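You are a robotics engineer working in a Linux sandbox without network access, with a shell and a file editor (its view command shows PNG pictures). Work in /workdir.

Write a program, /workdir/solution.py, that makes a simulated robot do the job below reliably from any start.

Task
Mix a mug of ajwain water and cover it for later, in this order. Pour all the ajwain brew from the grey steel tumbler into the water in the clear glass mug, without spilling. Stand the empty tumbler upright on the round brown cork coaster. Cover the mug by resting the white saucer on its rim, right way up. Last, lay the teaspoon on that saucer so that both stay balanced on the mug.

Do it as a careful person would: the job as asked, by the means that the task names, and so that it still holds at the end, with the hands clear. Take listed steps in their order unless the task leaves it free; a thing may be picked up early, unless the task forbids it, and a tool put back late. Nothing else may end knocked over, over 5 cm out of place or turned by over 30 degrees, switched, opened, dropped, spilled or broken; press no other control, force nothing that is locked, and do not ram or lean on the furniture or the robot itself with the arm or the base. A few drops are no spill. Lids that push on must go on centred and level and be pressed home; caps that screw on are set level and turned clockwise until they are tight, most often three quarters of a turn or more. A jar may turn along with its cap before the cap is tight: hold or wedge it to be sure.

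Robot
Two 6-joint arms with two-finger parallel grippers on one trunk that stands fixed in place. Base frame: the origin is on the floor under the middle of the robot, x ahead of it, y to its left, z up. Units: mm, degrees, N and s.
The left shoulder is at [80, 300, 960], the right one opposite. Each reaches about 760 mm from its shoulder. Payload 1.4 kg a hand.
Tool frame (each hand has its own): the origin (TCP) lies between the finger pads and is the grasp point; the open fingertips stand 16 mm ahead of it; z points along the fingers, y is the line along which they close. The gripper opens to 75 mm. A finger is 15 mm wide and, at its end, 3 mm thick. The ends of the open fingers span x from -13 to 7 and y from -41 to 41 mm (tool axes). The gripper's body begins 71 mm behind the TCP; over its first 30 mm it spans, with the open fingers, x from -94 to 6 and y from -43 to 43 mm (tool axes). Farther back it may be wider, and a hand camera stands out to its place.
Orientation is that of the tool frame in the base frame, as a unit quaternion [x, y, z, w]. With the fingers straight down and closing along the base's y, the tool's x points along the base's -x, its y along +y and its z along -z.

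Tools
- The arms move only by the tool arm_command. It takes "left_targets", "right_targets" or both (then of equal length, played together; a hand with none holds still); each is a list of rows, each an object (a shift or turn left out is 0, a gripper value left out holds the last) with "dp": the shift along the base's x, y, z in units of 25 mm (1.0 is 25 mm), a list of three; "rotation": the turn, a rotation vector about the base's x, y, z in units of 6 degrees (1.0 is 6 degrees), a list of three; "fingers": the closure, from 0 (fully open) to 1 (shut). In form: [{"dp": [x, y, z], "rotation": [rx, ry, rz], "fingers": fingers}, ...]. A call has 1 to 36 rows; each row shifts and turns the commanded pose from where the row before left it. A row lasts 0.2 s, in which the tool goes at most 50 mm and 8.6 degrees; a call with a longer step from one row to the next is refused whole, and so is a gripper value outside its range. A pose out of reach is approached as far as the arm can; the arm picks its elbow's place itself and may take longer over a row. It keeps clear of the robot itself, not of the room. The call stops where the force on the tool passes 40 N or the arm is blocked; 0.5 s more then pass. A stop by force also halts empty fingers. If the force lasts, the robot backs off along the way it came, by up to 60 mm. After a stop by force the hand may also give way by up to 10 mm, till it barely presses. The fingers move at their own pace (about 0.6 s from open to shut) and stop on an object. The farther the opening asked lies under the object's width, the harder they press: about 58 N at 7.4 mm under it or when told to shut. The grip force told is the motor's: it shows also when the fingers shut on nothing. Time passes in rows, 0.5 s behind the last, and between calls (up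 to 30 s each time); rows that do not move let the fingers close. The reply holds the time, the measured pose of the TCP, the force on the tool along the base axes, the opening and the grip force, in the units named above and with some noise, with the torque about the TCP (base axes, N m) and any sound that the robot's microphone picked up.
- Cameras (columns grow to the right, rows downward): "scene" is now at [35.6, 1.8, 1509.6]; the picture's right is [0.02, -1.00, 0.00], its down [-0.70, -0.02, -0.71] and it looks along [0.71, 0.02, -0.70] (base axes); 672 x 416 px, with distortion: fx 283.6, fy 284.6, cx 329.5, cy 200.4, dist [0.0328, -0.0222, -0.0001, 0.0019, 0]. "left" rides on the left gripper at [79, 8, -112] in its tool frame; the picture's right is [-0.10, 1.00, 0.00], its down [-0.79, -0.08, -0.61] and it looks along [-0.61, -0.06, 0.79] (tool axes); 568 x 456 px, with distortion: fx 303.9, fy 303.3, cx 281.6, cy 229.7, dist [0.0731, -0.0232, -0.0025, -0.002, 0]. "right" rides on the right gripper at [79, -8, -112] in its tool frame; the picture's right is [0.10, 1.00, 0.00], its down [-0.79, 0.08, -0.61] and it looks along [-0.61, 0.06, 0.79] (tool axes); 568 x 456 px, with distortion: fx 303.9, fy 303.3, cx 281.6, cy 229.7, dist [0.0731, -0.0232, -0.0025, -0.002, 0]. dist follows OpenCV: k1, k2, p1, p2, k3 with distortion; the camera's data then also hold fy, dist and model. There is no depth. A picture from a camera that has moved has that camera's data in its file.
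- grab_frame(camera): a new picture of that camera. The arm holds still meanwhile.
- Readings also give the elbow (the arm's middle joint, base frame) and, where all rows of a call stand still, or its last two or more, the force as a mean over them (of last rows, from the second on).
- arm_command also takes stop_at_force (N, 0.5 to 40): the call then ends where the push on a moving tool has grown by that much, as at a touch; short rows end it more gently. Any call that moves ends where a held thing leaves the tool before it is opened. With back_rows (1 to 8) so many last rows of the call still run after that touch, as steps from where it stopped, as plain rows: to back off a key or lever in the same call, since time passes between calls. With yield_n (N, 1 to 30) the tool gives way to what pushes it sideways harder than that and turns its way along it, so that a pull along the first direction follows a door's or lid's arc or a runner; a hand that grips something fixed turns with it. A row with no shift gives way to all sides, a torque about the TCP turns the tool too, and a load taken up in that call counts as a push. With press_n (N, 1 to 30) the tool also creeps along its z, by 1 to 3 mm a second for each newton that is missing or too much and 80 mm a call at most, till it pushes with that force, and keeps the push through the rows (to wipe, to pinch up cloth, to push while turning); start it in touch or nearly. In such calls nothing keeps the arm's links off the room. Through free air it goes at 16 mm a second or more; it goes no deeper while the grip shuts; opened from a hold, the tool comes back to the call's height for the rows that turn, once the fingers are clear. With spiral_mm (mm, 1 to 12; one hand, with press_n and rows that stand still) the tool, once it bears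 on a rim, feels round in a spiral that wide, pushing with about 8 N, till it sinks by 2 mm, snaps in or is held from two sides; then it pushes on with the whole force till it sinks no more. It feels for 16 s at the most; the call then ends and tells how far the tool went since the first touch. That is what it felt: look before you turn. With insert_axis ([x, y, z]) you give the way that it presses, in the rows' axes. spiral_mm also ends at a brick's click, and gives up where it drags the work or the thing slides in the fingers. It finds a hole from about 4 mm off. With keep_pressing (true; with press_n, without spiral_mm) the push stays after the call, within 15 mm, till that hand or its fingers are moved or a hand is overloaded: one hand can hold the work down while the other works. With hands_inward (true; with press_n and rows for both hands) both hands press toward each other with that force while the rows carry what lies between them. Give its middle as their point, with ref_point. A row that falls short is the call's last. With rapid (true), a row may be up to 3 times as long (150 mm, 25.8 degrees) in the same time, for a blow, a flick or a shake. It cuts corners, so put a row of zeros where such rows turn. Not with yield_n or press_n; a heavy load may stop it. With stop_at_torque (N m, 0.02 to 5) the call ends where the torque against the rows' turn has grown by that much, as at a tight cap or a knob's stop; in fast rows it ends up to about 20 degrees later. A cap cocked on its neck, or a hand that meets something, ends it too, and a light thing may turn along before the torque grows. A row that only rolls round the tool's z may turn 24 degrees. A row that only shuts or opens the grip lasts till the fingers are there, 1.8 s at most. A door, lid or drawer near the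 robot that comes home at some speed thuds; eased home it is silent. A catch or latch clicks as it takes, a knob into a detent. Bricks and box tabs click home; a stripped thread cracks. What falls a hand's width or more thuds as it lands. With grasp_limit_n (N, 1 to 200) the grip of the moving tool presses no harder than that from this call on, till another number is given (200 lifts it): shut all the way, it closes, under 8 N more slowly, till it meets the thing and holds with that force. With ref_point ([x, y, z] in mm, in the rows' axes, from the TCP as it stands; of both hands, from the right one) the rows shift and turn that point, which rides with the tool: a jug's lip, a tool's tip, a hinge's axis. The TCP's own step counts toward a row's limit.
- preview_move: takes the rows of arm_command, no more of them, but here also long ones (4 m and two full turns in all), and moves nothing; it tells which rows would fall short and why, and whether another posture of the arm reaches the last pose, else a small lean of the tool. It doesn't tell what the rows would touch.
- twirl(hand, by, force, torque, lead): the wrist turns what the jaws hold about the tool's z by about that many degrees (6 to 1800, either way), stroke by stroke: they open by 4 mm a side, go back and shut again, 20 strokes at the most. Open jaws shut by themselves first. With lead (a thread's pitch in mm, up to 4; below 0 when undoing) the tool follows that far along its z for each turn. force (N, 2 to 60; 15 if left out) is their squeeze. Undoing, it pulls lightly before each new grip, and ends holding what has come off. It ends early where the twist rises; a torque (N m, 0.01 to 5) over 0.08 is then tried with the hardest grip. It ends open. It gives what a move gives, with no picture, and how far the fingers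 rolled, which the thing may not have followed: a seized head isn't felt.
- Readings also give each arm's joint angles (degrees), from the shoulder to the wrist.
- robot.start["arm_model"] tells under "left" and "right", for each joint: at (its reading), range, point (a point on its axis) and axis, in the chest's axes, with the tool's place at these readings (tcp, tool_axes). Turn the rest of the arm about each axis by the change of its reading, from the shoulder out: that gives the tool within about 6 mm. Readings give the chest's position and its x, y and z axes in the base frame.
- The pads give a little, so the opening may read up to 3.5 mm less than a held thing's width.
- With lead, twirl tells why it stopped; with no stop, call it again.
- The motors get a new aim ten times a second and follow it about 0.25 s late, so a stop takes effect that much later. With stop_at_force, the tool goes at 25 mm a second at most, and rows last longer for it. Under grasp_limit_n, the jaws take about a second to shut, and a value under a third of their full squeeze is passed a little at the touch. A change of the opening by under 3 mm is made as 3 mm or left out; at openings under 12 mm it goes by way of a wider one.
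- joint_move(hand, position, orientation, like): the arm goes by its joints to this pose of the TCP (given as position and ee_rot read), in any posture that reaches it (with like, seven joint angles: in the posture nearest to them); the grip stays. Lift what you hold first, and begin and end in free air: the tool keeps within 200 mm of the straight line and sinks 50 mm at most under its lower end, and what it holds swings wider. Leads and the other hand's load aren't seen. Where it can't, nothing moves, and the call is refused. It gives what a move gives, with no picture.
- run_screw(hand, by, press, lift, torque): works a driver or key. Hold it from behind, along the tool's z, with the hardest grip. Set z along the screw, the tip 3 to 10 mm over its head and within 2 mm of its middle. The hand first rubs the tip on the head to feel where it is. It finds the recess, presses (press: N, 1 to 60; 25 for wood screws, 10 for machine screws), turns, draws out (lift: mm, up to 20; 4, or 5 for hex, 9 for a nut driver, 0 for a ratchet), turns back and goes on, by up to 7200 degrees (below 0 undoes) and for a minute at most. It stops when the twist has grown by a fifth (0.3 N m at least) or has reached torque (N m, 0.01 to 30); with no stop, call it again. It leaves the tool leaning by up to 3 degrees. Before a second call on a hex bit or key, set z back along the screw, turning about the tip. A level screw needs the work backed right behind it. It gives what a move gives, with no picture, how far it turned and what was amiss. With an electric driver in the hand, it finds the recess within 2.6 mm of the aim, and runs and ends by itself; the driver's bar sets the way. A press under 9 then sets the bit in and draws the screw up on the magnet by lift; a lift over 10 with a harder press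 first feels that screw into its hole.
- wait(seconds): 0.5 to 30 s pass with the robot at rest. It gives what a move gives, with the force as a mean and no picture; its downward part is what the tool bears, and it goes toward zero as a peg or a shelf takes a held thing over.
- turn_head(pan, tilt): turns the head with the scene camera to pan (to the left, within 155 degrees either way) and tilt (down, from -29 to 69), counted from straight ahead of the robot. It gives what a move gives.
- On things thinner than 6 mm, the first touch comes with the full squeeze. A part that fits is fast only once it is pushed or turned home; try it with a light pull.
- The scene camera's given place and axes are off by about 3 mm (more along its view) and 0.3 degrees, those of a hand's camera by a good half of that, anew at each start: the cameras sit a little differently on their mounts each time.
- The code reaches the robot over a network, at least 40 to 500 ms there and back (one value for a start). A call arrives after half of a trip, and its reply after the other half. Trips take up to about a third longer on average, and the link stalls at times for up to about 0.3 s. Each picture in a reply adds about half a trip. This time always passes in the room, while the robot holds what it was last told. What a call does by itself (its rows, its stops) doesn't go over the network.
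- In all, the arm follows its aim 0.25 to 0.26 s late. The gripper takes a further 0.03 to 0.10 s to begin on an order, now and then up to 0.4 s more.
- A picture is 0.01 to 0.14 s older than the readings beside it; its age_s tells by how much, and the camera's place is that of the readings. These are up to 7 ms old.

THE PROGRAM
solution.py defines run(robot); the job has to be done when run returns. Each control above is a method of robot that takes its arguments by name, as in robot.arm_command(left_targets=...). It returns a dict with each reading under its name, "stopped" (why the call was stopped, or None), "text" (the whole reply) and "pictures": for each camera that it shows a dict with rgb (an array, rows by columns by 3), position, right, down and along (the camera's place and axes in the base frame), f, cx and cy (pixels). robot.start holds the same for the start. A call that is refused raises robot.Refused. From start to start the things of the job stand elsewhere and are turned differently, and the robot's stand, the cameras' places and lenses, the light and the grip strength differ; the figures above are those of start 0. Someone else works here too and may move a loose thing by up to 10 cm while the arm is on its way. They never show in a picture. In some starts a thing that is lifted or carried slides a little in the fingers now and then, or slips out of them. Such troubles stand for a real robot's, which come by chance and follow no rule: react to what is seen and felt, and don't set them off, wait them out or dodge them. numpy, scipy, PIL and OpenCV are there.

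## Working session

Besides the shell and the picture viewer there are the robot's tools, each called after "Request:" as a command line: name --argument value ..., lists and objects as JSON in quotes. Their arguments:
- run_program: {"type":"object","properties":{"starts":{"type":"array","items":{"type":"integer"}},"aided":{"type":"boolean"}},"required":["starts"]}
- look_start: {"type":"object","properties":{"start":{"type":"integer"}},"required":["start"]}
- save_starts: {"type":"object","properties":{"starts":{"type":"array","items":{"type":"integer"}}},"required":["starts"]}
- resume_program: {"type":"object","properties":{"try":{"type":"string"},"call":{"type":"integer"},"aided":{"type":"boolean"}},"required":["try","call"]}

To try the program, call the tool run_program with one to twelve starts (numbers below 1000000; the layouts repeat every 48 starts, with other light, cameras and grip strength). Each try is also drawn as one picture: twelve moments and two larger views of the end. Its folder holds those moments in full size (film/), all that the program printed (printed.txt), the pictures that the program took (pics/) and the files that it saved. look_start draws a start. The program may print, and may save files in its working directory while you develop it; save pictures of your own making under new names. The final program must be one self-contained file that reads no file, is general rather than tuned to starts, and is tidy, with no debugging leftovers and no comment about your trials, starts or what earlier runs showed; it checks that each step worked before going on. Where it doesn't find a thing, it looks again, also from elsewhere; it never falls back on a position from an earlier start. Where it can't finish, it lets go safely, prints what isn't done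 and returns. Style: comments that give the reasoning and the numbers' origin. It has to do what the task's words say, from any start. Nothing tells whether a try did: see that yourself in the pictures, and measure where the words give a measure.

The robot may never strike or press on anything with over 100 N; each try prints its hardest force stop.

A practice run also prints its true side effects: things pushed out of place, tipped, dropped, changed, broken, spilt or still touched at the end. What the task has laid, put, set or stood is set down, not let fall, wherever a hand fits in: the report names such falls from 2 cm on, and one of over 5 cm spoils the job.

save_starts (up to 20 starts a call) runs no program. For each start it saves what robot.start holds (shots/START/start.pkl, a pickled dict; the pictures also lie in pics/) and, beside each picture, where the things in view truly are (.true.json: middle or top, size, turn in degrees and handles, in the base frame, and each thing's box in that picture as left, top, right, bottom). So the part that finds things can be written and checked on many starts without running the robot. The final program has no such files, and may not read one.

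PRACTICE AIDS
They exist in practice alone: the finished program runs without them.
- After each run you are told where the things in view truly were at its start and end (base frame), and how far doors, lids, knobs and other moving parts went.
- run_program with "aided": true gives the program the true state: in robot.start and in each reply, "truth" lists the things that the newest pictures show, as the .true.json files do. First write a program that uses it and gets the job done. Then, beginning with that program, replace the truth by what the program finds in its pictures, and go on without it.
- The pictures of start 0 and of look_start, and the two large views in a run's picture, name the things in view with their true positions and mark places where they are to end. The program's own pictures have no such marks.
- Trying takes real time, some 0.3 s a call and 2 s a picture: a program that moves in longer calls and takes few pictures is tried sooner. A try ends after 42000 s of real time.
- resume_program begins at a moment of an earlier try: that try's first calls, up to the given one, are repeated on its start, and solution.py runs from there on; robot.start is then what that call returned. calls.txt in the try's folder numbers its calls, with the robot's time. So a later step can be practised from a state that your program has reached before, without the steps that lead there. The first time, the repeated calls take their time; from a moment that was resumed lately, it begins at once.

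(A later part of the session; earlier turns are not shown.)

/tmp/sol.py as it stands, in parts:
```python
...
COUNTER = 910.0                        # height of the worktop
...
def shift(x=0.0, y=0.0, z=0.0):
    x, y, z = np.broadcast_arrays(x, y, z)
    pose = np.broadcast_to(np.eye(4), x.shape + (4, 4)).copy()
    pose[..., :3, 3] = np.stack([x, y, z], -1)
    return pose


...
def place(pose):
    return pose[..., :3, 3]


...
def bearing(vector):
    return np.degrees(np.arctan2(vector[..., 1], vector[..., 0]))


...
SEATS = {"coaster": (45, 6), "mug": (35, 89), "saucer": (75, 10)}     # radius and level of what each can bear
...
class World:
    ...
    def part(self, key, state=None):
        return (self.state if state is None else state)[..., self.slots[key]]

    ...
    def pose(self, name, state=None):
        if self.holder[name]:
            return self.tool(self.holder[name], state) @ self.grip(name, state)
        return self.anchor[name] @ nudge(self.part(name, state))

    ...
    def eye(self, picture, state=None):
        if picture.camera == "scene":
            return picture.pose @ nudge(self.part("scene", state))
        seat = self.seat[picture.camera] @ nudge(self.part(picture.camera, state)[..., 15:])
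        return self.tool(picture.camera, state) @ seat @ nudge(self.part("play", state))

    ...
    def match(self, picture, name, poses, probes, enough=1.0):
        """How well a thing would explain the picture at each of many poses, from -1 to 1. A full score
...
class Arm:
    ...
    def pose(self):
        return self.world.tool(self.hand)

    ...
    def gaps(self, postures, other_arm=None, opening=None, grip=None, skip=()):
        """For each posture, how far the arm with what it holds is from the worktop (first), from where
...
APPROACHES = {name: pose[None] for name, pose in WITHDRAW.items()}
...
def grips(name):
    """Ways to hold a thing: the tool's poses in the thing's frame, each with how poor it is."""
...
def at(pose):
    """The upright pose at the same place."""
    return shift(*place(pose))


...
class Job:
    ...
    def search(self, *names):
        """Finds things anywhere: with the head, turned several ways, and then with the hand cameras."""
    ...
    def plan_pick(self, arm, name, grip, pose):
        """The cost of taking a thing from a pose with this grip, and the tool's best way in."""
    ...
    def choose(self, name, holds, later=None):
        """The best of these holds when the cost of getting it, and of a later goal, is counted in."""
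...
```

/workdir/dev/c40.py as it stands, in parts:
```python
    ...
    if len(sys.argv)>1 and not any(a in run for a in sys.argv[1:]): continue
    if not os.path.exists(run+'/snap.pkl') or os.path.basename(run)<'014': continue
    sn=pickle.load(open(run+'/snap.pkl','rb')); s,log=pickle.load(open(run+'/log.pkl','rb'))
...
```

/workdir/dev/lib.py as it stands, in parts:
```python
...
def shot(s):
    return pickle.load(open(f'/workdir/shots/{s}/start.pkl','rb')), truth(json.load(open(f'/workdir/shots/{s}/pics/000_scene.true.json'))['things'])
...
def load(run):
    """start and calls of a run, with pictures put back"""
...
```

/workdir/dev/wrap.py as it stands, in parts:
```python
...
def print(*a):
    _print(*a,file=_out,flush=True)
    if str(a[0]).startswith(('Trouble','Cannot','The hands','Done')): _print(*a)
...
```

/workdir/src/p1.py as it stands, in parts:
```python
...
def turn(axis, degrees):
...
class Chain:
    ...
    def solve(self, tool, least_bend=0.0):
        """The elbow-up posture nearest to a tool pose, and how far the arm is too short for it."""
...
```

```bash
cd /workdir; cat src/p3.py; cat dev/wrap2.py | head -80
```

```text
# ---------------------------------------------------------------- moving an arm

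def mesh(*counts):
    """Weights that turn the eight corners of a block into a lattice of points through it."""
    weights = np.ones((1, 1))
    for count in counts:
        share = np.linspace(0, 1, count)
        weights = np.kron(weights, np.column_stack([1 - share, share]))
    return weights


def between(first, last, count):
    """Poses on the straight way from one to another, turning evenly."""
    step = step_of(inverse(first) @ last)
    return first @ nudge(np.linspace(0, 1, count)[:, None] * step)


def strides(poses):
    """The length of each step of a path; a degree counts as 4 mm."""
    steps = step_of(inverse(poses[:-1]) @ poses[1:])
    return np.maximum(length(steps[:, :3]), 4 * length(steps[:, 3:]))


class Arm:
    """Moves one arm to true poses: past its joints' errors and friction, and clear of the things."""

    STICTION = np.array([0.25, 0.7, 0.75, 0.65, 0.3, 0.3])     # how far a joint's aim must lead it
    SOFTNESS = np.array([0.72, 0.72, 0.72, 5.7, 5.7, 5.7])     # degrees that a joint gives per N m
    LATTICE = mesh(4, 4, 3)
    # The saucer's thin rim would pass between the lattice's points, and on the mug a touch knocks it off.
    KEEP_OUT = {"saucer": [(0, 85, -15, 20)]}

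    def __init__(self, robot, world, hand):
        self.robot, self.world, self.hand = robot, world, hand
        self.chain = world.chain[hand]
        self.command = None                          # rows are steps from this pose
        self.bearing = np.zeros(6)                   # the part of its lead that holds up the load
        self.headroom = -2.0                         # least gap to the worktop: the blocks are a little large
        self.sync()

    @property
    def posture(self):
        return self.world.posture[self.hand]

    @property
    def pose(self):
        return self.world.tool(self.hand)

    @property
    def opening(self):
        return self.world.opening[self.hand]

    @property
    def held(self):
        return next((name for name, holder in self.world.holder.items() if holder == self.hand), None)

    def heading(self, pose):
        """The direction from the shoulder to a pose."""
        return bearing(place(pose) - self.chain.base)

    def solve(self, poses):
        return self.chain.true_posture(poses, self.world.part(self.hand), self.world.load[self.hand])

    def poses(self, postures):
        return self.chain.true_pose(postures, self.world.part(self.hand), self.world.load[self.hand])

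    def droop(self, posture):
        """How far the held thing's weight pulls the joints from their aim."""
        if not self.held:
            return np.zeros(6)
        frames = np.array(self.chain.frames(posture))
        middle = place(frames[6] @ self.world.grip(self.held) @ shift(0, 0, 0.4 * HEIGHT[self.held]))
        axes = frames[range(6), :3, [2, 1, 1, 1, 2, 0]]
        torques = np.cross(middle - place(frames[:6]), [0, 0, -self.world.load[self.hand] / 1000])
        return self.SOFTNESS * (torques * axes).sum(1)

    def lead(self):
        """How far the joints' aim lies beyond them, other than for the load."""
        return self.chain.solve(self.command)[0] - self.posture - self.bearing

    def sync(self):
        """A move on the spot, which makes the robot agree on the commanded pose."""
        self.command = self.chain.frames(self.posture + self.bearing)[-1]
        with contextlib.suppress(self.robot.Refused):
            self.world.read(self.robot.joint_move(
                hand=self.hand, position=place(self.command).tolist(), like=self.world.joints[self.hand],
                orientation=Rotation.from_matrix(self.command[:3, :3]).as_quat().tolist()))

    def check_aim(self):
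        """In free air, a lead beyond what friction explains means that the robot holds another aim."""
        if not self.held and np.abs(self.lead()).max() > 2.5:
            self.sync()

    def send(self, rows, **options):
        try:
            reply = self.robot.arm_command(**{self.hand + "_targets": rows}, **options)
        except self.robot.Refused as refusal:
            self.sync()
            raise Trouble(f"the {self.hand} arm refused a move ({refusal})") from None
        self.world.read(reply)
        if reply["stopped"]:                         # the rest of the rows was not played
            self.bearing = np.zeros(6)
            self.sync()
        name = self.held
        shut = name == "tumbler" and self.opening < LEAST_WIDTH[name]
        if shut or name and "left the tool" in (reply["stopped"] or ""):
            self.world.release(name)
            raise Trouble(f"the {name} slipped out of the fingers")
        if reply["stopped"]:
            raise Trouble(f"the {self.hand} arm was stopped ({reply['stopped']})")

    def fingers(self, opening, **options):
        self.send([{"fingers": 1 - opening / OPEN}] * 2, **options)

    def follow(self, path, pace):
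        """Runs along postures at up to pace mm a row, easing in and out. A joint sticks until its aim
        leads it by a certain angle, so that lead is added in the direction in which it is to go."""
        path = np.vstack([self.posture, np.clip(path, self.chain.low, self.chain.high)])
        swings = 3 * np.abs(np.diff(path, axis=0)).max(1)            # a nearly straight arm folds fast, and overshoots
        along = np.r_[0, np.cumsum(np.maximum(strides(self.chain.frames(path)[-1]), swings) + 1e-6)]
        calls = int(along[-1] / (20 * pace)) + 1
        for start, end in itertools.pairwise(np.linspace(0, along[-1], calls + 1)):
            count = int(1.6 * (end - start) / pace) + 2
            stations = start + (end - start) * (1 - np.cos(np.linspace(0, np.pi, count + 1))) / 2
            postures = np.column_stack([np.interp(stations, along, joint) for joint in path.T])
            lead = self.lead()
            low, high = np.minimum(lead, -self.STICTION), np.maximum(lead, self.STICTION)
            rows = []
            for before, posture in itertools.pairwise(postures):
                lead = np.clip(lead + 4 * self.STICTION * (posture - before), low, high)   # reversed over half a degree
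                self.bearing = -self.droop(posture)
                step = step_of(inverse(self.command) @ self.chain.frames(posture + lead + self.bearing)[-1])
                step /= max(1, length(step[:3]) / 48, length(step[3:]) / 8.4)    # a row's limits; the next catches up
                dp, rotation = step.reshape(2, 3) @ self.command[:3, :3].T
                rows.append({"dp": (dp / 25).tolist(), "rotation": (rotation / 6).tolist()})
                self.command = self.command @ nudge(step)
            self.send(rows + [{"dp": [0, 0, 0]}])

    def line(self, pose, pace=8):
        self.follow(self.solve(between(self.pose, pose, 12))[0][1:], pace)

    def settle(self, pose, within):
        """Works off what friction has left of the way to a pose, as far as the joints' limits allow."""
        goal = np.clip(self.solve(pose)[0], self.chain.low, self.chain.high)
        for _ in range(5):
            if strides(self.poses(np.stack([self.posture, goal])))[0] < within:
                break
            self.follow(goal, 8)

    # ------------------------------------------------------------ keeping clear

    def other_arm(self):
        """Points that fill the other arm and what it holds, ready for asking distances."""
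        world, hand = self.world, "right" if self.hand == "left" else "left"
        points = [(mesh(6, 4, 4) @ world.body(hand, world.posture[hand], world.opening[hand])).reshape(-1, 3)]
        points += [carry(world.pose(name), hull(name)) for name in world.anchor if world.holder[name] == hand]
        return KDTree(np.vstack(points))

    def gaps(self, postures, other_arm=None, opening=None, grip=None, skip=()):
        """For each posture, how far the arm with what it holds is from the worktop (first), from where
        the mug's handle may be (second), and from each thing and the other arm."""
        world = self.world
        corners = world.body(self.hand, postures, self.opening if opening is None else opening)
        points = (self.LATTICE @ corners).reshape(len(postures), -1, 3)
        name, in_hand = grip or (self.held, self.held and world.grip(self.held))
        if name:
            points = np.concatenate([points, carry(self.poses(postures) @ in_hand, hull(name))], 1)
        far = np.full(points.shape[:2], 100.0)
        gaps = [np.where(points[..., 0] > 280, points[..., 2] - COUNTER, far),     # the worktop begins farther out
                world.gap("mug", points, [(0, 70, 0, 78)]) if "mug" in world.anchor else far,
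                other_arm.query(points[:, ::5], distance_upper_bound=150)[0] - 50 if other_arm else far]
        gaps += [world.gap(other, points, self.KEEP_OUT.get(other)) for other in world.anchor
                 if other not in (name, *skip)]
        return np.stack([gap.min(1) for gap in gaps], 1)

    def travel(self, pose, pace=30):
        """Goes to a pose, if need be by way of points above and behind both ends."""
        ends = np.stack([self.pose, pose])
        goal, slack = self.solve(pose)
        if slack < -3:
            raise Trouble(f"the {self.hand} arm does not reach that far")
        other_arm = self.other_arm()
        end_gaps = self.gaps(np.stack([self.posture, goal]), other_arm)

        def leg(first, last, margin, nearest):
            """The postures between two poses, or None if the way is not clear."""
            poses = between(first, last, int(strides(np.stack([first, last]))[0] / 15) + 2)
            postures, slack = self.solve(poses)
            if not self.held:                        # only what is held must stay level
                postures, slack = np.linspace(postures[0], postures[-1], len(poses)), slack[[0, -1]]
            if slack.min() < -4 or place(poses)[:, 0].min() < nearest:
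                return None
            # Close to its ends a way may be as tight as they are.
            away = length(place(self.poses(postures))[:, None] - place(ends))
            need = np.minimum(margin, (end_gaps + 0.01 * margin * away[..., None] - 2).min(1))
            return postures if (self.gaps(postures, other_arm) > need).all() else None

        def detour(pair):
            return strides(np.stack([ends[0], pair[0][0], pair[1][0], ends[1]])).sum()

        back, up = grid([0, 25, 50, 110, 200], [0, 40, 90, 140, 190])
        # What is carried stays well over the worktop if it can, so that it would not fall to the floor.
        over_worktop = min(*place(ends)[:, 0], 480) - 35
        demands = [(25, over_worktop), (12, over_worktop)] if self.held else []
        for demand in demands + [(25, -np.inf), (12, -np.inf), (3, -np.inf)]:
            ways = []
            for end in ends:
                heading = np.radians(self.heading(end))
                vias = shift(-back * np.cos(heading), -back * np.sin(heading), up) @ end
                ways.append([(via, postures) for via in vias if (postures := leg(end, via, *demand)) is not None])
            for (first, out), (last, back_in) in sorted(itertools.product(*ways), key=detour):
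                across = leg(first, last, *demand)
                if across is not None:
                    self.check_aim()
                    self.follow(np.vstack([out, across, back_in[::-1]]), pace)
                    return self.check_aim()
        raise Trouble(f"no free way for the {self.hand} arm")

    def best(self, poses, cost, room=30, extra=None, **how):
        """The cheapest of many sequences of poses that the arm can follow clear of the things: its cost
        (infinite if there is none) and index. Too little room, or a joint near its limit, adds to the cost."""
        postures, slack = self.solve(poses)
        slack = slack.min(1)
        cost = np.where(slack > 0.3, cost + 2 * np.maximum(10 - slack, 0) + 0.1 * np.maximum(40 - slack, 0), np.inf)
        cost += 6 * np.maximum(21 - postures[..., 2].min(1), 0)      # there the elbow's friction can read as 40 N
        winner, lowest = None, np.inf
        for index in np.argsort(cost):
            if cost[index] >= lowest:
                break
            gaps = self.gaps(postures[index], **how)
            total = cost[index] + 3 * max(room - gaps[:, 1:].min(), 0) + 15 * max(3 - gaps[:, 1].min(), 0)
            total += extra(poses[index]) if extra else 0
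            if gaps[:, 0].min() > self.headroom and gaps[:, 2:].min() > 0.15 * room and total < lowest:
                winner, lowest = index, total
        return lowest, winner
def _note(arm, what, name=None, tool=None):
    job=_J[0]; r=job.robot; w=job.world; name=name or arm.held or _J[1]
    if r.truth: r.grab_frame(camera=arm.hand)
    e=''
    if tool is not None:
        e=step_of(arm.pose@inverse(tool)); e[:3]=place(arm.pose)-place(tool); e='err %s'%e
    est=''
    if name in w.anchor: P=w.pose(name); est='%s %.0f'%(place(P@shift(0,0,HEIGHT[name]/2)),lean(P))+(' yaw %.0f'%bearing(P[:3,0]) if name=='teaspoon' else '')
    print('%4d #%d %-7s %s %s w %.1f | est %s | %s'%(r.clock,len(r.log),what,arm.hand[0],e,arm.opening,est,tr(r,name) if r.truth and name else ''))
_J=[None,None]
def _wrap(cls,name,after=None,before=None):
    f=getattr(cls,name)
    def g(self,*a,**k):
        if before: before(self,*a,**k)
        out=f(self,*a,**k)
        if after: after(self,*a,**k)
        return out
    setattr(cls,name,g)
_wrap(Job,'__init__',lambda s,r: _J.__setitem__(0,s))
def _pk0(s,arm,name,grip):
    _J[1]=name; print('PICK',name,arm.hand,np.argmin([abs(g-grip).sum() for g,_ in grips(name)]))
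_wrap(Job,'pick',before=_pk0)
_wrap(Arm,'fingers',lambda s,o,**k: (o==0 or s.world.anchor and _J[1] and length(place(s.pose)-place(s.world.pose(_J[1])))<110) and _note(s,'jaws%d'%o))
_wrap(Arm,'line',lambda s,p,*a: _J[1] and _note(s,'line',None,p))
_wrap(Arm,'settle',lambda s,p,w=0: w<4 and _note(s,'settle',None,p))
_wrap(Job,'set_down',before=lambda s,arm,p: print('SET',arm.held,place(p),'lean %.0f'%lean(p),'pitch %.0f'%(lean(s.tool_for(arm,p))-90)))
_look=Job.look
def _look2(self,camera,sought=(),anywhere=False):
    w=self.world; q={}; chk=w.check; fnd=w.find
    def check(p,n):
        r=chk(p,n)
        if r is not None and n not in q: q[n]='%s%s%s'%(n[:3],'+' if r else '-','%.2f'%r if 0<r<.75 else '')
        return r
    def find(p,n,a=False):
        q.setdefault(n,''); b=n in w.anchor and place(w.pose(n)); r=fnd(p,n,a); q[n]+=' find-%s%s'%(n[:3],('=%s'%(place(w.pose(n))-b)[:2] if b is not False else '!') if r else '?'); return r
    w.check=check; w.find=find
    try: out=_look(self,camera,sought,anywhere)
    finally: del w.check, w.find
    o='     #%d %-5s %s'%(len(self.robot.log),camera,' '.join(q.values()))
    for n in w.anchor:
        if w.holder[n]==camera and out[n]: o+=' d%s'%w.part(n)
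    last=self.__dict__.setdefault('_t',{})
    for t in self.robot.truth:
        n=[n for n in _TN if _TN[n]==t['name']]
        if not n: continue
        c=np.array(t.get('centre') or t['top'])
        if n[0] in last and length(c-last[n[0]])>2 and not w.holder.get(n[0]): o+=' MOVED %s %s'%(n[0],c-last[n[0]])
        last[n[0]]=c
        if w.holder.get(n[0]): del last[n[0]]
    print(o); return out
Job.look=_look2
_ds=World.dark_share
def _ds2(w,p):
    v=_ds(w,p); print('dark %.3f'%v); return v
World.dark_share=_ds2
_dev=World.develop; _snap={}
def _develop(w,camera,data):
    _snap[len(_J[0].robot.log)]=(camera,copy.deepcopy({k:getattr(w,k) for k in ('state','cov','posture','opening','load','anchor','holder')})); return _dev(w,camera,data)
World.develop=_develop
_run2=run
def run(robot):
    _run2(robot); _pk.dump(_snap,open('snap.pkl','wb'))
_cg=Job.check_grip
def _cg2(self,arm):
    w=self.world; n=arm.held; b=w.grip(n); _cg(self,arm); d=step_of(w.grip(n)@inverse(b)); o=''
    if n=='tumbler':
        g=inverse(w.grip(n)); tip=carry(g,[[0,0,16]])[0]; dirn=g[:2,2]/length(g[:2,2]); o='d%.0f h%.0f p%.0f'%(tip[:2]@dirn,tip[2],lean(g)-90)
    if n!='teaspoon': print('     #%d grip  %s w%.1f %s %s lean %.0f'%(len(self.robot.log),n[:3],arm.opening,'LOST' if not d.round(6).any() else d.round(),o,lean(w.pose(n))))
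Job.check_grip=_cg2
_wc=World.water_colour
def _wc2(w,p):
    v=_wc(w,p); print('water %.2f %.2f'%tuple(v)); return v
World.water_colour=_wc2
# ---- fault injection (dev only)
_FAULT=None
if _FAULT=='saucer':
    _sd0=Job.set_down
    def _sd1(self,arm,pose,done=[]):
        if arm.held=='saucer' and not done: done.append(1); pose=shift(8,6,0)@pose
        return _sd0(self,arm,pose)
```

```bash
cd /workdir/dev; cat sim.py | head -120; cat > c47.py <<'E'
from lib import *
import collections
run='/workdir/runs/040_start224'
s,log=load(run); snap=pickle.load(open(run+'/snap.pkl','rb'))
n=max(snap); print(n)
class R:
    start=s
    class Refused(Exception): pass
    def joint_move(self,**k): raise self.Refused()
job=Job(R()); w=job.world; w.__dict__.update(snap[n][1])
for k in w.anchor: print(k,place(w.pose(k)),bearing(w.pose(k)[:3,0]))
print({h:a.chain.base for h,a in job.arms.items()})
def rep():
    for arm in job.arms.values():
        print(arm.hand,np.array([job.plan_pick(arm,'teaspoon',g,w.pose('teaspoon'))[0] for g,_ in grips('teaspoon')]))
rep()
now,w.anchor['saucer']=w.anchor['saucer'],w.pose('mug')@shift(0,0,SEATS['mug'][1])
rep()
holds=job.holds('teaspoon',job.on_saucer)
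print([(round(c),a.hand) for c,a,g in holds])
print(job.choose('teaspoon',holds)[:2])
E
python c47.py
```

```text
"""offline: perfect arms, no pictures; exercises the planning on the saved layouts"""
import lib; from lib import *
import traceback
class Fake:
    class Refused(Exception): pass
    def __init__(s,start): s.start=start; s.cmd={h:read_pose(start,h) for h in SIDES}; s.w={h:75. for h in SIDES}; s.rows=0; s.calls=0; s.want=None; s.handle=None; s.near=(99,None); s.job=None; s.minx={}
    def rep(s):
        r={'stopped':None}
        for h in SIDES: r[h+'_position']=place(s.cmd[h]); r[h+'_ee_rot']=Rotation.from_matrix(s.cmd[h][:3,:3]).as_quat(); r[h+'_grip_width']=s.w[h]; r[h+'_joint angles']=0
        return r
    def arm_command(s,left_targets=None,right_targets=None,**k):
        h='left' if left_targets else 'right'; rows=left_targets or right_targets; assert len(rows)<=36,len(rows); s.calls+=1; s.rows+=len(rows)
        for row in rows:
            dp=25*np.array(row.get('dp',[0,0,0])); ro=6*np.array(row.get('rotation',[0,0,0])); assert length(dp)<50 and length(ro)<8.6,(dp,ro)
            p=place(s.cmd[h])+dp; s.cmd[h]=nudge(np.r_[0,0,0,ro])@s.cmd[h]; s.cmd[h][:3,3]=p
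            if s.handle is not None and length((place(s.cmd[h])-s.handle[0])[:2])<260:
                pts=carry(s.cmd[h],(mesh(6,4,6)@blocks(s.w[h],SIDES[h])).reshape(-1,3)); g=length(pts[:,None]-s.handle).min()-5
                if g<s.near[0]: s.near=(g,s.want)
            if s.job is not None and s.job.arms[h].held:
                n=s.job.arms[h].held; x=place(s.cmd[h]@s.job.world.grip(n))[0]; s.minx[n]=min(s.minx.get(n,999),x)
            if 'fingers' in row: s.w[h]=75*(1-row['fingers']) or {'tumbler':64.5,'saucer':3,'teaspoon':6}[s.want]
        return s.rep()
    def wait(s,**k): return s.rep()
    def joint_move(s,**k): return s.rep()
    def turn_head(s,**k): return s.rep()
lib.ATTEMPTS=1
Arm.STICTION=Arm.STICTION*0; Arm.SOFTNESS=Arm.SOFTNESS*0
_bring=Job.bring; _sd=Job.set_down; _pick=Job.pick; _hover=Job.hover
def go(seed,move=None):
    d,T=shot(seed); f=Fake(d); out=[]
    if move: move(T)
    m=[t for t in json.load(open(f'/workdir/shots/{seed}/pics/000_scene.true.json'))['things'] if t['name']=='glass mug'][0]
    f.handle=carry(T['mug']@turn('z',m['yaw']),[[r,0,z] for r,z in ((45,75),(55,75),(62,68),(64,58),(64,48),(62,38),(55,30),(45,26))])
    def look(self,camera,sought=(),anywhere=False):
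        for name in sought:
            if name not in self.world.anchor: self.world.stand(name,T[name])
        return {n:True for n in DRUMS}
    Job.look=look; Job.check_grip=lambda *a:None; Job.picture=lambda *a:None; World.water_colour=lambda *a:np.full(2,np.nan); World.dark_share=lambda *a:1
    def pick(self,arm,name,grip):
        f.job=self; f.want=name; g=np.argmin([abs(g-grip).sum() for g,_ in grips(name)]); out.append('%s:%s%d'%(name[:3],arm.hand[0].upper(),g)); return _pick(self,arm,name,grip)
    Job.pick=pick
    lib.print=lambda *a: out.append('%.0f%s'%(a[2],'r' if a[4] else '')) if a[0]=='fetch' else a[0]=='tint' or out.append(' '.join(map(str,a)))
    def sd(self,arm,pose):
        n=arm.held; b={'tumbler':'coaster','saucer':'mug','teaspoon':'saucer'}[n]; q,sl=arm.solve(self.tool_for(arm,pose)); off=length((place(pose)-place(self.world.pose(b)))[:2])
        if n!='saucer': out.append('[off %.0f lean %.0f sl %.0f gap %.0f]'%(off,lean(pose),sl,arm.gaps(q[None],opening=JAWS[n],skip=[b,'mug'][:1+(n=='teaspoon')])[0,2:].min()))
        return _sd(self,arm,pose)
    def br(self,name,goals,*a,**k):
        arm,goal=_bring(self,name,goals,*a,**k)
        if lean(goal[-1])>90:
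            lips=self.world.grip(name)@turn('z',bearing(-goal[-1][2,:2]))@shift(37,0,93); beyond=(place(lips)-[-6,0,16])@[-.82,0,.57]
            out.append('<spin %.0f wet %.0f el %.0f>'%(abs(bearing(-goal[-1][2,:2])),beyond,arm.solve(self.tool_for(arm,goal))[0][:,2].min()))
        return arm,goal
    Job.bring=br
    Job.set_down=sd; World.dark_share=lambda w,p:float(place(w.pose('teaspoon'))[2]>950)
    t=time.time()
    try: run(f)
    except Exception as e: out.append('FAIL '+repr(e)+' @'+'>'.join(fr.name for fr in traceback.extract_tb(e.__traceback__)[2:]))
    print(seed,'%.0fs'%(time.time()-t),f.rows//5,' '.join(out),'HANDLE %.0f %s'%f.near if f.near[0]<15 else '','x',' '.join('%.0f(%+.0f)'%(v,v-place(T[n])[0]) for n,v in f.minx.items()),flush=True)
if __name__=='__main__':
    for s in eval(sys.argv[1]): go(s)
80
saucer [ 688.85 -286.69  909.75] -23.59285151666356
coaster [712.02 128.03 909.65] 10.734289977645838
tumbler [714.35 127.7  915.65] -14.68127207148372
mug [677.27 -19.58 910.09] -1.688290833259499
teaspoon [ 487.64 -221.86  910.  ] 102.14631248979671
{'left': array([ 59.9, 300. , 960.1]), 'right': array([  59.9, -300. ,  960.1])}
left [inf inf inf inf inf inf inf inf inf inf inf inf inf inf inf inf inf inf inf inf inf inf inf inf]
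right [inf inf inf inf inf inf inf inf inf inf inf inf inf inf inf inf inf inf inf inf inf inf inf inf]
left [inf inf inf inf inf inf inf inf inf inf inf inf inf inf inf inf inf inf inf inf inf inf inf inf]
right [inf inf inf inf inf inf inf inf inf inf inf inf inf inf inf inf inf inf inf inf inf inf inf inf]Traceback (most recent call last):
  File "/workdir/dev/c47.py", line 20, in <module>
    print([(round(c),a.hand) for c,a,g in holds])
            ~~~~~^^^
OverflowError: cannot convert float infinity to integer
```

```bash
cd /workdir/dev; cat > c47.py <<'E'
from lib import *
import collections
run='/workdir/runs/040_start224'
s,log=load(run); snap=pickle.load(open(run+'/snap.pkl','rb'))
n=max(snap); print(n)
class R:
    start=s
    class Refused(Exception): pass
    def joint_move(self,**k): raise self.Refused()
job=Job(R()); w=job.world; w.__dict__.update(snap[n][1])
for k in sorted(snap):
    a=snap[k][1]
    if 'teaspoon' in a['anchor']:
        w.__dict__.update(a); print(k,snap[k][0],place(w.pose('teaspoon')),bearing(w.pose('teaspoon')[:3,0]))
print(job.arms['left'].chain.low,job.arms['left'].chain.high, job.arms['right'].chain.low,job.arms['right'].chain.high)
pose=w.pose('teaspoon')
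for arm in job.arms.values():
  print(arm.hand,w.part(arm.hand))
  for i,(g,_) in enumerate(grips('teaspoon')):
    tools=(at(pose) @ turn("z", bearing(pose[:3, 0])) @ g)[None]
    ways=np.vstack([np.stack([tools @ a, tools], 1) for a in APPROACHES['teaspoon']])
    q,sl=arm.solve(ways)
    print(i,q[0,1].round(),sl.round().tolist(), arm.gaps(q[0],opening=30,skip=['teaspoon']).min(0).round() if sl.min(1).max()>0 else '')
E
python c47.py; sh simall.sh "[32]"; sed -n '/^class Chain/,/^class /p' ../src/p1.py
```

```text
80
11 left [ 488.16 -224.42  910.  ] 102.52579104950735
13 left [ 488.16 -224.42  910.  ] 102.52579104950735
15 left [ 488.16 -224.42  910.  ] 102.52579104950735
17 left [ 488.16 -224.42  910.  ] 102.52579104950735
19 scene [ 487.56 -217.7   910.  ] 104.41836226188884
22 right [ 488.1  -222.98  910.  ] 102.28069596166776
24 right [ 488.1  -222.98  910.  ] 102.28069596166776
26 right [ 488.1  -222.98  910.  ] 102.28069596166776
28 right [ 488.1  -222.98  910.  ] 102.28069596166776
30 scene [ 488.1  -222.98  910.  ] 102.28069596166776
31 scene [ 488.18 -226.44  910.  ] 102.69690121030263
34 scene [ 488.24 -224.61  910.  ] 102.7648354234831
35 left [ 487.9  -225.68  910.  ] 102.6832311147425
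37 scene [ 488.35 -224.    910.  ] 104.29340531662737
38 left [ 487.93 -225.33  910.  ] 102.63346078890335
43 left [ 487.93 -225.33  910.  ] 102.63346078890335
45 left [ 487.93 -225.33  910.  ] 102.63346078890335
46 scene [ 487.93 -225.33  910.  ] 102.63346078890335
47 left [ 487.01 -216.1   910.  ] 101.88684324869635
49 left [ 487.01 -216.1   910.  ] 101.88684324869635
52 left [ 487.01 -216.1   910.  ] 101.88684324869635
53 left [ 487.01 -216.1   910.  ] 101.88684324869635
55 left [ 487.01 -216.1   910.  ] 101.88684324869635
57 left [ 487.01 -216.1   910.  ] 101.88684324869635
59 left [ 487.01 -216.1   910.  ] 101.88684324869635
65 left [ 487.01 -216.1   910.  ] 101.88684324869635
66 left [ 487.01 -216.1   910.  ] 101.88684324869635
68 left [ 487.01 -216.1   910.  ] 101.88684324869635
69 scene [ 487.01 -216.1   910.  ] 101.88684324869635
70 left [ 487.64 -221.86  910.  ] 102.14631248979671
80 scene [ 487.64 -221.86  910.  ] 102.14631248979671
[-173.   -177.99   16.    -74.26  -88.   -118.  ] [148.    28.01 161.25 101.74  88.   118.  ] [-148.01 -178.02   16.    -74.24  -88.   -118.01] [172.99  27.98 161.26 101.76  88.   117.99]
left [ 0.11 -0.34  0.35 -1.07  0.13  2.75  0.05  0.05  0.14  0.48 -1.27 -2.13  5.35  0.2  -0.39  2.13 -2.29  1.19 -0.38  0.02 -0.07]
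0 [ -55.  -18.   15.  142.   17. -168.] [[-303.0, -349.0], [-355.0, -349.0], [-401.0, -349.0]] 
1 [ -55.  -20.   15.  133.   14. -164.] [[-259.0, -319.0], [-313.0, -319.0], [-366.0, -319.0]] 
2 [ -53.  -23.   15.  117.    8. -159.] [[-172.0, -253.0], [-228.0, -253.0], [-287.0, -253.0]] 
3 [-48. -23.  15.  51. -23.  17.] [[-145.0, -54.0], [-91.0, -54.0], [-30.0, -54.0]] 
4 [-49. -25.  15.  63. -19.  20.] [[-194.0, -95.0], [-143.0, -95.0], [-82.0, -95.0]] 
5 [-51. -25.  15.  82.  -9.  22.] [[-278.0, -172.0], [-235.0, -172.0], [-179.0, -172.0]] 
6 [ -55.  -18.   15.  142.   17. -167.] [[-286.0, -331.0], [-337.0, -331.0], [-383.0, -331.0]] 
7 [ -54.  -20.   15.  133.   15. -164.] [[-242.0, -301.0], [-296.0, -301.0], [-348.0, -301.0]] 
8 [ -52.  -24.   15.  117.    8. -158.] [[-156.0, -236.0], [-211.0, -236.0], [-270.0, -236.0]] 
9 [-47. -24.  15.  52. -24.  18.] [[-129.0, -37.0], [-75.0, -37.0], [-15.0, -37.0]] 
10 [-48. -25.  15.  64. -19.  21.] [[-178.0, -78.0], [-127.0, -78.0], [-67.0, -78.0]] 
11 [-51. -26.  15.  83. -10.  23.] [[-261.0, -155.0], [-218.0, -155.0], [-162.0, -155.0]] 
12 [ -54.  -18.   15.  142.   18. -167.] [[-268.0, -313.0], [-319.0, -313.0], [-365.0, -313.0]] 
13 [ -53.  -21.   15.  133.   15. -163.] [[-225.0, -283.0], [-279.0, -283.0], [-330.0, -283.0]] 
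14 [ -51.  -24.   15.  117.    8. -158.] [[-139.0, -218.0], [-195.0, -218.0], [-253.0, -218.0]] 
15 [-46. -24.  15.  53. -25.  18.] [[-113.0, -21.0], [-60.0, -21.0], [-1.0, -21.0]] 
16 [-47. -26.  15.  65. -20.  21.] [[-162.0, -62.0], [-112.0, -62.0], [-52.0, -62.0]] 
17 [-50. -26.  15.  83. -10.  24.] [[-244.0, -138.0], [-202.0, -138.0], [-147.0, -138.0]] 
18 [ -54.  -18.   15.  142.   18. -167.] [[-255.0, -299.0], [-306.0, -299.0], [-351.0, -299.0]] 
19 [ -53.  -21.   15.  133.   15. -163.] [[-212.0, -270.0], [-266.0, -270.0], [-317.0, -270.0]] 
20 [ -51.  -24.   15.  117.    8. -157.] [[-127.0, -205.0], [-183.0, -205.0], [-240.0, -205.0]] 
21 [-45. -25.  15.  53. -25.  19.] [[-101.0, -10.0], [-49.0, -10.0], [12.0, -10.0]] 
22 [-47. -26.  15.  65. -20.  22.] [[-149.0, -50.0], [-100.0, -50.0], [-41.0, -50.0]] 
23 [-49. -27.  15.  84. -10.  24.] [[-231.0, -126.0], [-189.0, -126.0], [-135.0, -126.0]] 
right [-0.55 -0.21 -0.41 -2.33  0.85  0.6   0.04  0.12  0.15  0.89 -7.77  5.2  -0.61  0.32 -0.79  1.02  1.95 -1.83  0.21 -0.09 -0.1 ]
0 [  -9.  -27.   16.  128.   45. -122.] [[-3.0, -2.0], [-22.0, -2.0], [-41.0, -2.0]] 
1 [  -5.  -35.   27.  116.   37. -114.] [[-12.0, -14.0], [-11.0, -14.0], [-28.0, -14.0]] 
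2 [   2.  -45.   41.  102.   19. -102.] [[-2.0, 0.0], [-11.0, 0.0], [-7.0, 0.0]] 
3 [ 18. -46.  50.  96. -52.  98.] [[-2.0, 6.0], [-8.0, 6.0], [-16.0, 6.0]] 
4 [ 15. -49.  50.  93. -41.  92.] [[-3.0, 9.0], [-6.0, 9.0], [-11.0, 9.0]] 
5 [  7. -50.  48.  92. -21.  83.] [[-8.0, 9.0], [-9.0, 9.0], [-9.0, 9.0]] 
6 [  -6.  -31.   24.  122.   46. -119.] [[-17.0, -20.0], [-14.0, -20.0], [-31.0, -20.0]] 
7 [  -3.  -39.   33.  111.   37. -111.] [[-10.0, -9.0], [-5.0, -9.0], [-20.0, -9.0]] 
8 [   4.  -47.   43.  100.   19. -100.] [[-2.0, 2.0], [-10.0, 2.0], [-3.0, 2.0]] 
9 [ 21. -45.  47. 100. -51. 102.] [[-4.0, 2.0], [-11.0, 2.0], [-21.0, 2.0]] 
10 [ 17. -48.  49.  96. -41.  95.] [[-4.0, 6.0], [-8.0, 6.0], [-14.0, 6.0]] 
11 [ 10. -50.  48.  93. -21.  86.] [[-6.0, 8.0], [-9.0, 8.0], [-10.0, 8.0]] 
12 [  -4.  -35.   31.  116.   47. -116.] [[-13.0, -14.0], [-7.0, -14.0], [-22.0, -14.0]] 
13 [  -1.  -42.   38.  107.   38. -108.] [[-8.0, -6.0], [-19.0, -6.0], [-13.0, -6.0]] 
14 [  7. -48.  45.  98.  19. -97.] [[-3.0, 4.0], [-9.0, 4.0], [-17.0, 4.0]] 
15 [ 23. -42.  44. 104. -51. 106.] [[-6.0, -3.0], [-15.0, -3.0], [-2.0, -3.0]] 
16 [ 20. -46.  46.  99. -41.  98.] [[-4.0, 3.0], [-11.0, 3.0], [-19.0, 3.0]] 
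17 [ 12. -50.  48.  94. -21.  89.] [[-5.0, 7.0], [-8.0, 7.0], [-12.0, 7.0]] 
18 [  -2.  -38.   36.  112.   48. -113.] [[-11.0, -11.0], [-2.0, -11.0], [-16.0, -11.0]] 
19 [   1.  -43.   41.  105.   38. -105.] [[-7.0, -3.0], [-16.0, -3.0], [-8.0, -3.0]] 
20 [  9. -49.  46.  97.  19. -95.] [[-3.0, 5.0], [-9.0, 5.0], [-15.0, 5.0]] 
21 [ 25. -41.  41. 108. -50. 109.] [[-8.0, -6.0], [-18.0, -6.0], [-8.0, -6.0]] 
22 [ 22. -45.  44. 101. -41. 101.] [[-5.0, 1.0], [-13.0, 1.0], [-1.0, 1.0]] 
23 [ 14. -49.  47.  95. -21.  91.] [[-4.0, 6.0], [-8.0, 6.0], [-13.0, 6.0]] 
32 16s 225 59 tum:L0 59 59 <spin 78 wet 23 el 20> 1 [off 0 lean 0 sl 29 gap 63] 3 sau:R0 1 53 tea:R15 32 [off 0 lean 14 sl 8 gap 82] Done.  x 468(+4) 644(-41) 485(+3)
class Chain:
    """One arm in closed form. A posture is six angles: the heading of the arm's plane, the pitch of
    the upper arm, the bends of the elbow and of the wrist in that plane, the wrist's yaw and roll."""

    def __init__(self, model, chest):
        real = [0, 1, 3, 4, 5, 6]                    # the list of seven holds one dummy joint
        points = np.array(model["point"])[real] + chest
        axes = np.array(model["axis"])[real]
        tool = shift(*(np.array(model["tcp"]) + chest))
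        tool[:3, :3] = Rotation.from_matrix(np.array(model["tool_axes"]).T).as_matrix()
        wrist = points[5] + axes[5] * ((points[4] - points[5]) @ axes[5])    # where the last two axes cross
        self.base = np.r_[points[0, :2], points[1, 2]]
        self.links = [length(a - b) for a, b in itertools.pairwise([self.base, *points[1:4], wrist])]
        self.flange = shift(*-carry(inverse(tool), [wrist])[0])
        posture = self.solve(tool)[0]
        frames = self.frames(posture)
        sense = np.sign([axis @ frame[:3, k] for axis, frame, k in zip(axes, frames, (2, 1, 1, 1, 2, 0))])
        ends = posture[:, None] + sense[:, None] * (np.array(model["range"])[real] - np.array(model["at"])[real, None])
        self.low, self.high = ends.min(1), ends.max(1)
        self.low[2] = 16.0     # a straighter elbow is all but singular, and would add only 5 mm of reach

    def frames(self, posture):
        """The frames after each of the six joints, and the tool's."""
        angle = np.moveaxis(posture, -1, 0)
        frames = [shift(*self.base) @ turn("z", angle[0])]
        for link, axis, value in zip(self.links + [0.0], "yyyzx", angle[1:]):
            frames.append(frames[-1] @ shift(link) @ turn(axis, value))
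        return frames + [frames[-1] @ turn("y", 90.0) @ self.flange]

    def solve(self, tool, least_bend=0.0):
        """The elbow-up posture nearest to a tool pose, and how far the arm is too short for it."""
        wrist = tool @ inverse(self.flange)
        offset = place(wrist) - self.base
        heading = bearing(offset)
        m = turn("z", -heading) @ wrist @ turn("y", -90.0)
        pitch = np.arctan2(-m[..., 2, 0], m[..., 0, 0])
        yaw = np.arcsin(np.clip(m[..., 1, 0], -1, 1))
        roll = np.arctan2(-m[..., 1, 2], m[..., 1, 1])
        shoulder, upper, fore, last = self.links
        out = length(offset[..., :2]) - shoulder - last * np.cos(pitch)
        up = offset[..., 2] + last * np.sin(pitch)
        span = np.hypot(out, up)
        straightest = np.cos(np.radians(least_bend))
        elbow = np.arccos(np.clip((span ** 2 - upper ** 2 - fore ** 2) / (2 * upper * fore), -1, straightest))
        short = np.maximum(span - np.sqrt(upper ** 2 + fore ** 2 + 2 * upper * fore * straightest), 0)
        lift = -np.arctan2(up, out) - np.arctan2(fore * np.sin(elbow), upper + fore * np.cos(elbow))
        angles = np.degrees(np.stack([lift, elbow, pitch - lift - elbow, yaw, roll], -1))
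        return np.concatenate([heading[..., None], wrap(angles)], -1), short

    def slack(self, posture):
        """Degrees left to the nearest joint limit."""
        return np.minimum(posture - self.low, self.high - posture).min(-1)

    def bend(self, posture, error, load):
        """What the joints truly stand beyond their readings: a zero error each (error[:6]), and sag
        under the weight's torque (error[6:10], degrees per N m, for the joints that carry it)."""
        frames = self.frames(posture)
        joints = [place(f) for f in frames]
        hand = place(frames[6] @ shift(-44, 0, -100))
        # Rough weights of upper arm, forearm, wrist and hand; the sag rates take up their errors.
        weights = [((joints[1] + joints[2]) / 2, 14), ((joints[2] + joints[3]) / 2, 10), (joints[4], 8),
                   (hand, 7), (joints[6], load)]
        bend = error[..., :6] + 0 * posture
        for joint, axis in ((1, 1), (2, 1), (3, 1), (4, 2)):
            lever = sum(newtons * (point - joints[joint]) for point, newtons in weights[joint - 1:]) / 1000
            about = frames[joint][..., :3, axis]
            torque = lever[..., 0] * about[..., 1] - lever[..., 1] * about[..., 0]
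            bend[..., joint] += error[..., 5 + joint] * torque
        return bend

    def footing(self, error):
        """How the arm's mount is shifted (error[10:13]) and tipped (error[13:15])."""
        return shift(*self.base) @ nudge(error[..., 10:16] * [1, 1, 1, 1, 1, 0]) @ shift(*-self.base)

    def true_pose(self, posture, error, load):
        return self.footing(error) @ self.frames(posture + self.bend(posture, error, load))[-1]

    def true_posture(self, tool, error, load):
        """The readings at which the tool truly has this pose, and their slack (below 0: no such)."""
        posture, short = self.solve(inverse(self.footing(error)) @ tool, self.low[2])
        posture = posture - self.bend(posture, error, load)
        return posture, np.where(short > 0, -short, self.slack(posture))
```

```bash
cd /workdir/dev; cat > c48.py <<'E'
from lib import *
import lib
run='/workdir/runs/040_start224'
s,log=load(run)
class R:
    start=s
    class Refused(Exception): pass
    def joint_move(self,**k): raise self.Refused()
job=Job(R()); w=job.world
yaws=np.arange(0,360,5.)
def cover(A,need=.3):
  print('     '+' '.join('%4d'%y for y in range(-400,401,50)))
  for x in range(750,349,-50):
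    row=[]
    for y in range(-400,401,50):
        ok=np.zeros(len(yaws),bool)
        P=shift(x,y,COUNTER)@turn('z',yaws)
        for arm in job.arms.values():
            for g,_ in grips('teaspoon'):
                t=P@g; sl=arm.solve(t)[1]
                sa=np.max([arm.solve(t@a)[1] for a in A],0)
                ok|=np.minimum(sl,sa)>need
        row.append('%4d'%(5*(~ok).sum()))
    print(x,' '+' '.join(row))
cover(APPROACHES['teaspoon'])
cover([np.eye(4)])
A=shift(-20,0,-55)@turn('y',12.)
cover(list(APPROACHES['teaspoon'])+[turn('x',r)@A for r in (18.,-18.)])
E
python c48.py; python - <<'E'
import sys; sys.path.insert(0,'/workdir/dev')
from lib import *
P=[]
for s in range(48):
    T=shot(s)[1]['teaspoon']; P.append([s,*place(T)[:2],bearing(T[:3,0])])
print(np.array(P).round().astype(int).tolist())
E
```

```text
     -400 -350 -300 -250 -200 -150 -100  -50    0   50  100  150  200  250  300  350  400
750   310  305  305  305  310  325  360  360  360  360  360  325  310  305  305  305  310
700   205  195  190  195  205  220  250  305  290  300  250  220  205  195  190  195  205
650   150  145  140  145  150  155  155  155  125  155  155  155  150  145  140  145  150
600   110  110  110  110  110  105   75   60   50   60   75  105  110  110  110  110  110
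550    65   65   60   65   60   35   15   10   10   10   15   35   60   65   60   65   65
500    30   15    0   15   15    0    0    0    0    0    0    0   15   15    0   15   30
450     0    0    0    0    0    0    0    0    0    0    0    0    0    0    0    0    0
400     0    0    0    0    0    0    0    0    0    0    0    0    0    0    0    0    0
350     0    0    0    0    0    0    0    0    0    0    0    0    0    0    0    0    0
     -400 -350 -300 -250 -200 -150 -100  -50    0   50  100  150  200  250  300  350  400
750   310  305  305  305  310  325  360  360  360  360  360  325  310  305  305  305  310
700   205  195  190  195  205  220  250  305  290  300  250  220  205  195  190  195  205
650   140  130  130  130  140  155  155  155  125  155  155  155  140  130  130  130  140
600    90   90   90   90   90   95   65   55   40   55   65   95   90   90   90   90   90
550    35   25   20   25   35   20    0    0    0    0    0   20   35   25   20   25   35
500     0    0    0    0    0    0    0    0    0    0    0    0    0    0    0    0    0
450     0    0    0    0    0    0    0    0    0    0    0    0    0    0    0    0    0
400     0    0    0    0    0    0    0    0    0    0    0    0    0    0    0    0    0
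350     0    0    0    0    0    0    0    0    0    0    0    0    0    0    0    0    0
     -400 -350 -300 -250 -200 -150 -100  -50    0   50  100  150  200  250  300  350  400
750   310  305  305  305  310  325  360  360  360  360  360  325  310  305  305  305  310
700   205  195  190  195  205  220  250  305  290  300  250  220  205  195  190  195  205
650   140  130  130  130  140  155  155  155  125  155  155  155  140  130  130  130  140
600    90   90   90   90   90   95   65   55   40   55   65   95   90   90   90   90   90
550    35   25   20   25   35   20    0    0    0    0    0   20   35   25   20   25   35
500     0    0    0    0    0    0    0    0    0    0    0    0    0    0    0    0    0
450     0    0    0    0    0    0    0    0    0    0    0    0    0    0    0    0    0
400     0    0    0    0    0    0    0    0    0    0    0    0    0    0    0    0    0
350     0    0    0    0    0    0    0    0    0    0    0    0    0    0    0    0    0
[[0, 401, -230, 153], [1, 470, -80, 120], [2, 377, -146, -58], [3, 395, -204, 5], [4, 431, -40, -24], [5, 387, -122, -179], [6, 427, -268, -105], [7, 506, -356, 46], [8, 434, -175, 141], [9, 502, -109, 69], [10, 417, -65, -96], [11, 479, 53, -49], [12, 388, -44, -95], [13, 415, -85, 129], [14, 487, -316, -128], [15, 441, -169, 169], [16, 393, -98, 83], [17, 398, -105, -98], [18, 426, -253, 131], [19, 466, -21, -10], [20, 470, -122, -170], [21, 467, 104, -75], [22, 555, -112, -82], [23, 466, -86, 84], [24, 545, 53, 76], [25, 419, -203, 92], [26, 400, -116, 102], [27, 438, -67, 47], [28, 492, 20, -109], [29, 372, -217, -100], [30, 438, -63, -125], [31, 373, -126, -93], [32, 482, -216, 108], [33, 447, -145, 84], [34, 426, -178, 107], [35, 423, -104, -64], [36, 404, -108, 175], [37, 413, -61, 153], [38,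 425, -255, 116], [39, 392, -136, -117], [40, 513, -48, -95], [41, 384, -143, 69], [42, 400, 17, 37], [43, 405, -174, -142], [44, 468, -29, 160], [45, 463, -69, 156], [46, 389, -193, -31], [47, 415, -160, 78]]
```

```bash
cd /workdir; python - <<'E'
import glob,re
for f in sorted(glob.glob('runs/03[0-9]*/dev.txt')+glob.glob('runs/04*/dev.txt')+glob.glob('runs/02[0-9]*/dev.txt')):
    o=[]; picked=set()
    for l in open(f):
        m=re.match(r'PICK (\w{3})',l)
        m2=re.search(r'jaws0',l)
        if m: cur=m.group(1)
        if m2: picked.add(cur)
        for n,a,b in re.findall(r'find-(\w+)=\[\s*(\S+)\s+(\S+?)\s*\]',l):
            if abs(float(a))+abs(float(b))>25 and n not in picked: o.append('%s(%s,%s)'%(n,a,b))
    if o: print(f.split('/')[1],o)
E
ls runs | wc -l
```

```text
020_start24 ['tea(33.5,-88.6)']
020_start30 ['mug(-47.,30.2)']
020_start40 ['mug(-19.5,10.1)']
021_start3 ['tea(12.7,-58.5)']
022_start5 ['tea(-78.5,-224.3)']
022_start6 ['sau(-15.3,-72.3)']
022_start9 ['sau(49.4,61.9)']
023_start108 ['sau(-84.9,-5.9)']
023_start116 ['sau(-9.4,98.1)']
036_start116 ['sau(58.5,-71.7)']
036_start22 ['sau(-84.7,3.4)']
036_start31 ['tea(62.5,-76.3)']
037_start5 ['tea(39.5,-50.6)']
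038_start201 ['sau(67.1,15.9)']
038_start202 ['sau(67.5,43.1)']
038_start205 ['tea(98.6,-27.)']
038_start207 ['sau(60.,74.)']
038_start211 ['tea(-7.6,-82.7)']
039_start217 ['sau(-7.4,-48.9)']
039_start219 ['sau(40.5,84.1)']
039_start220 ['tea(-1.8,80.)']
039_start250 ['sau(-39.9,-75.3)']
040_start228 ['tea(21.8,-71.5)']
153
```

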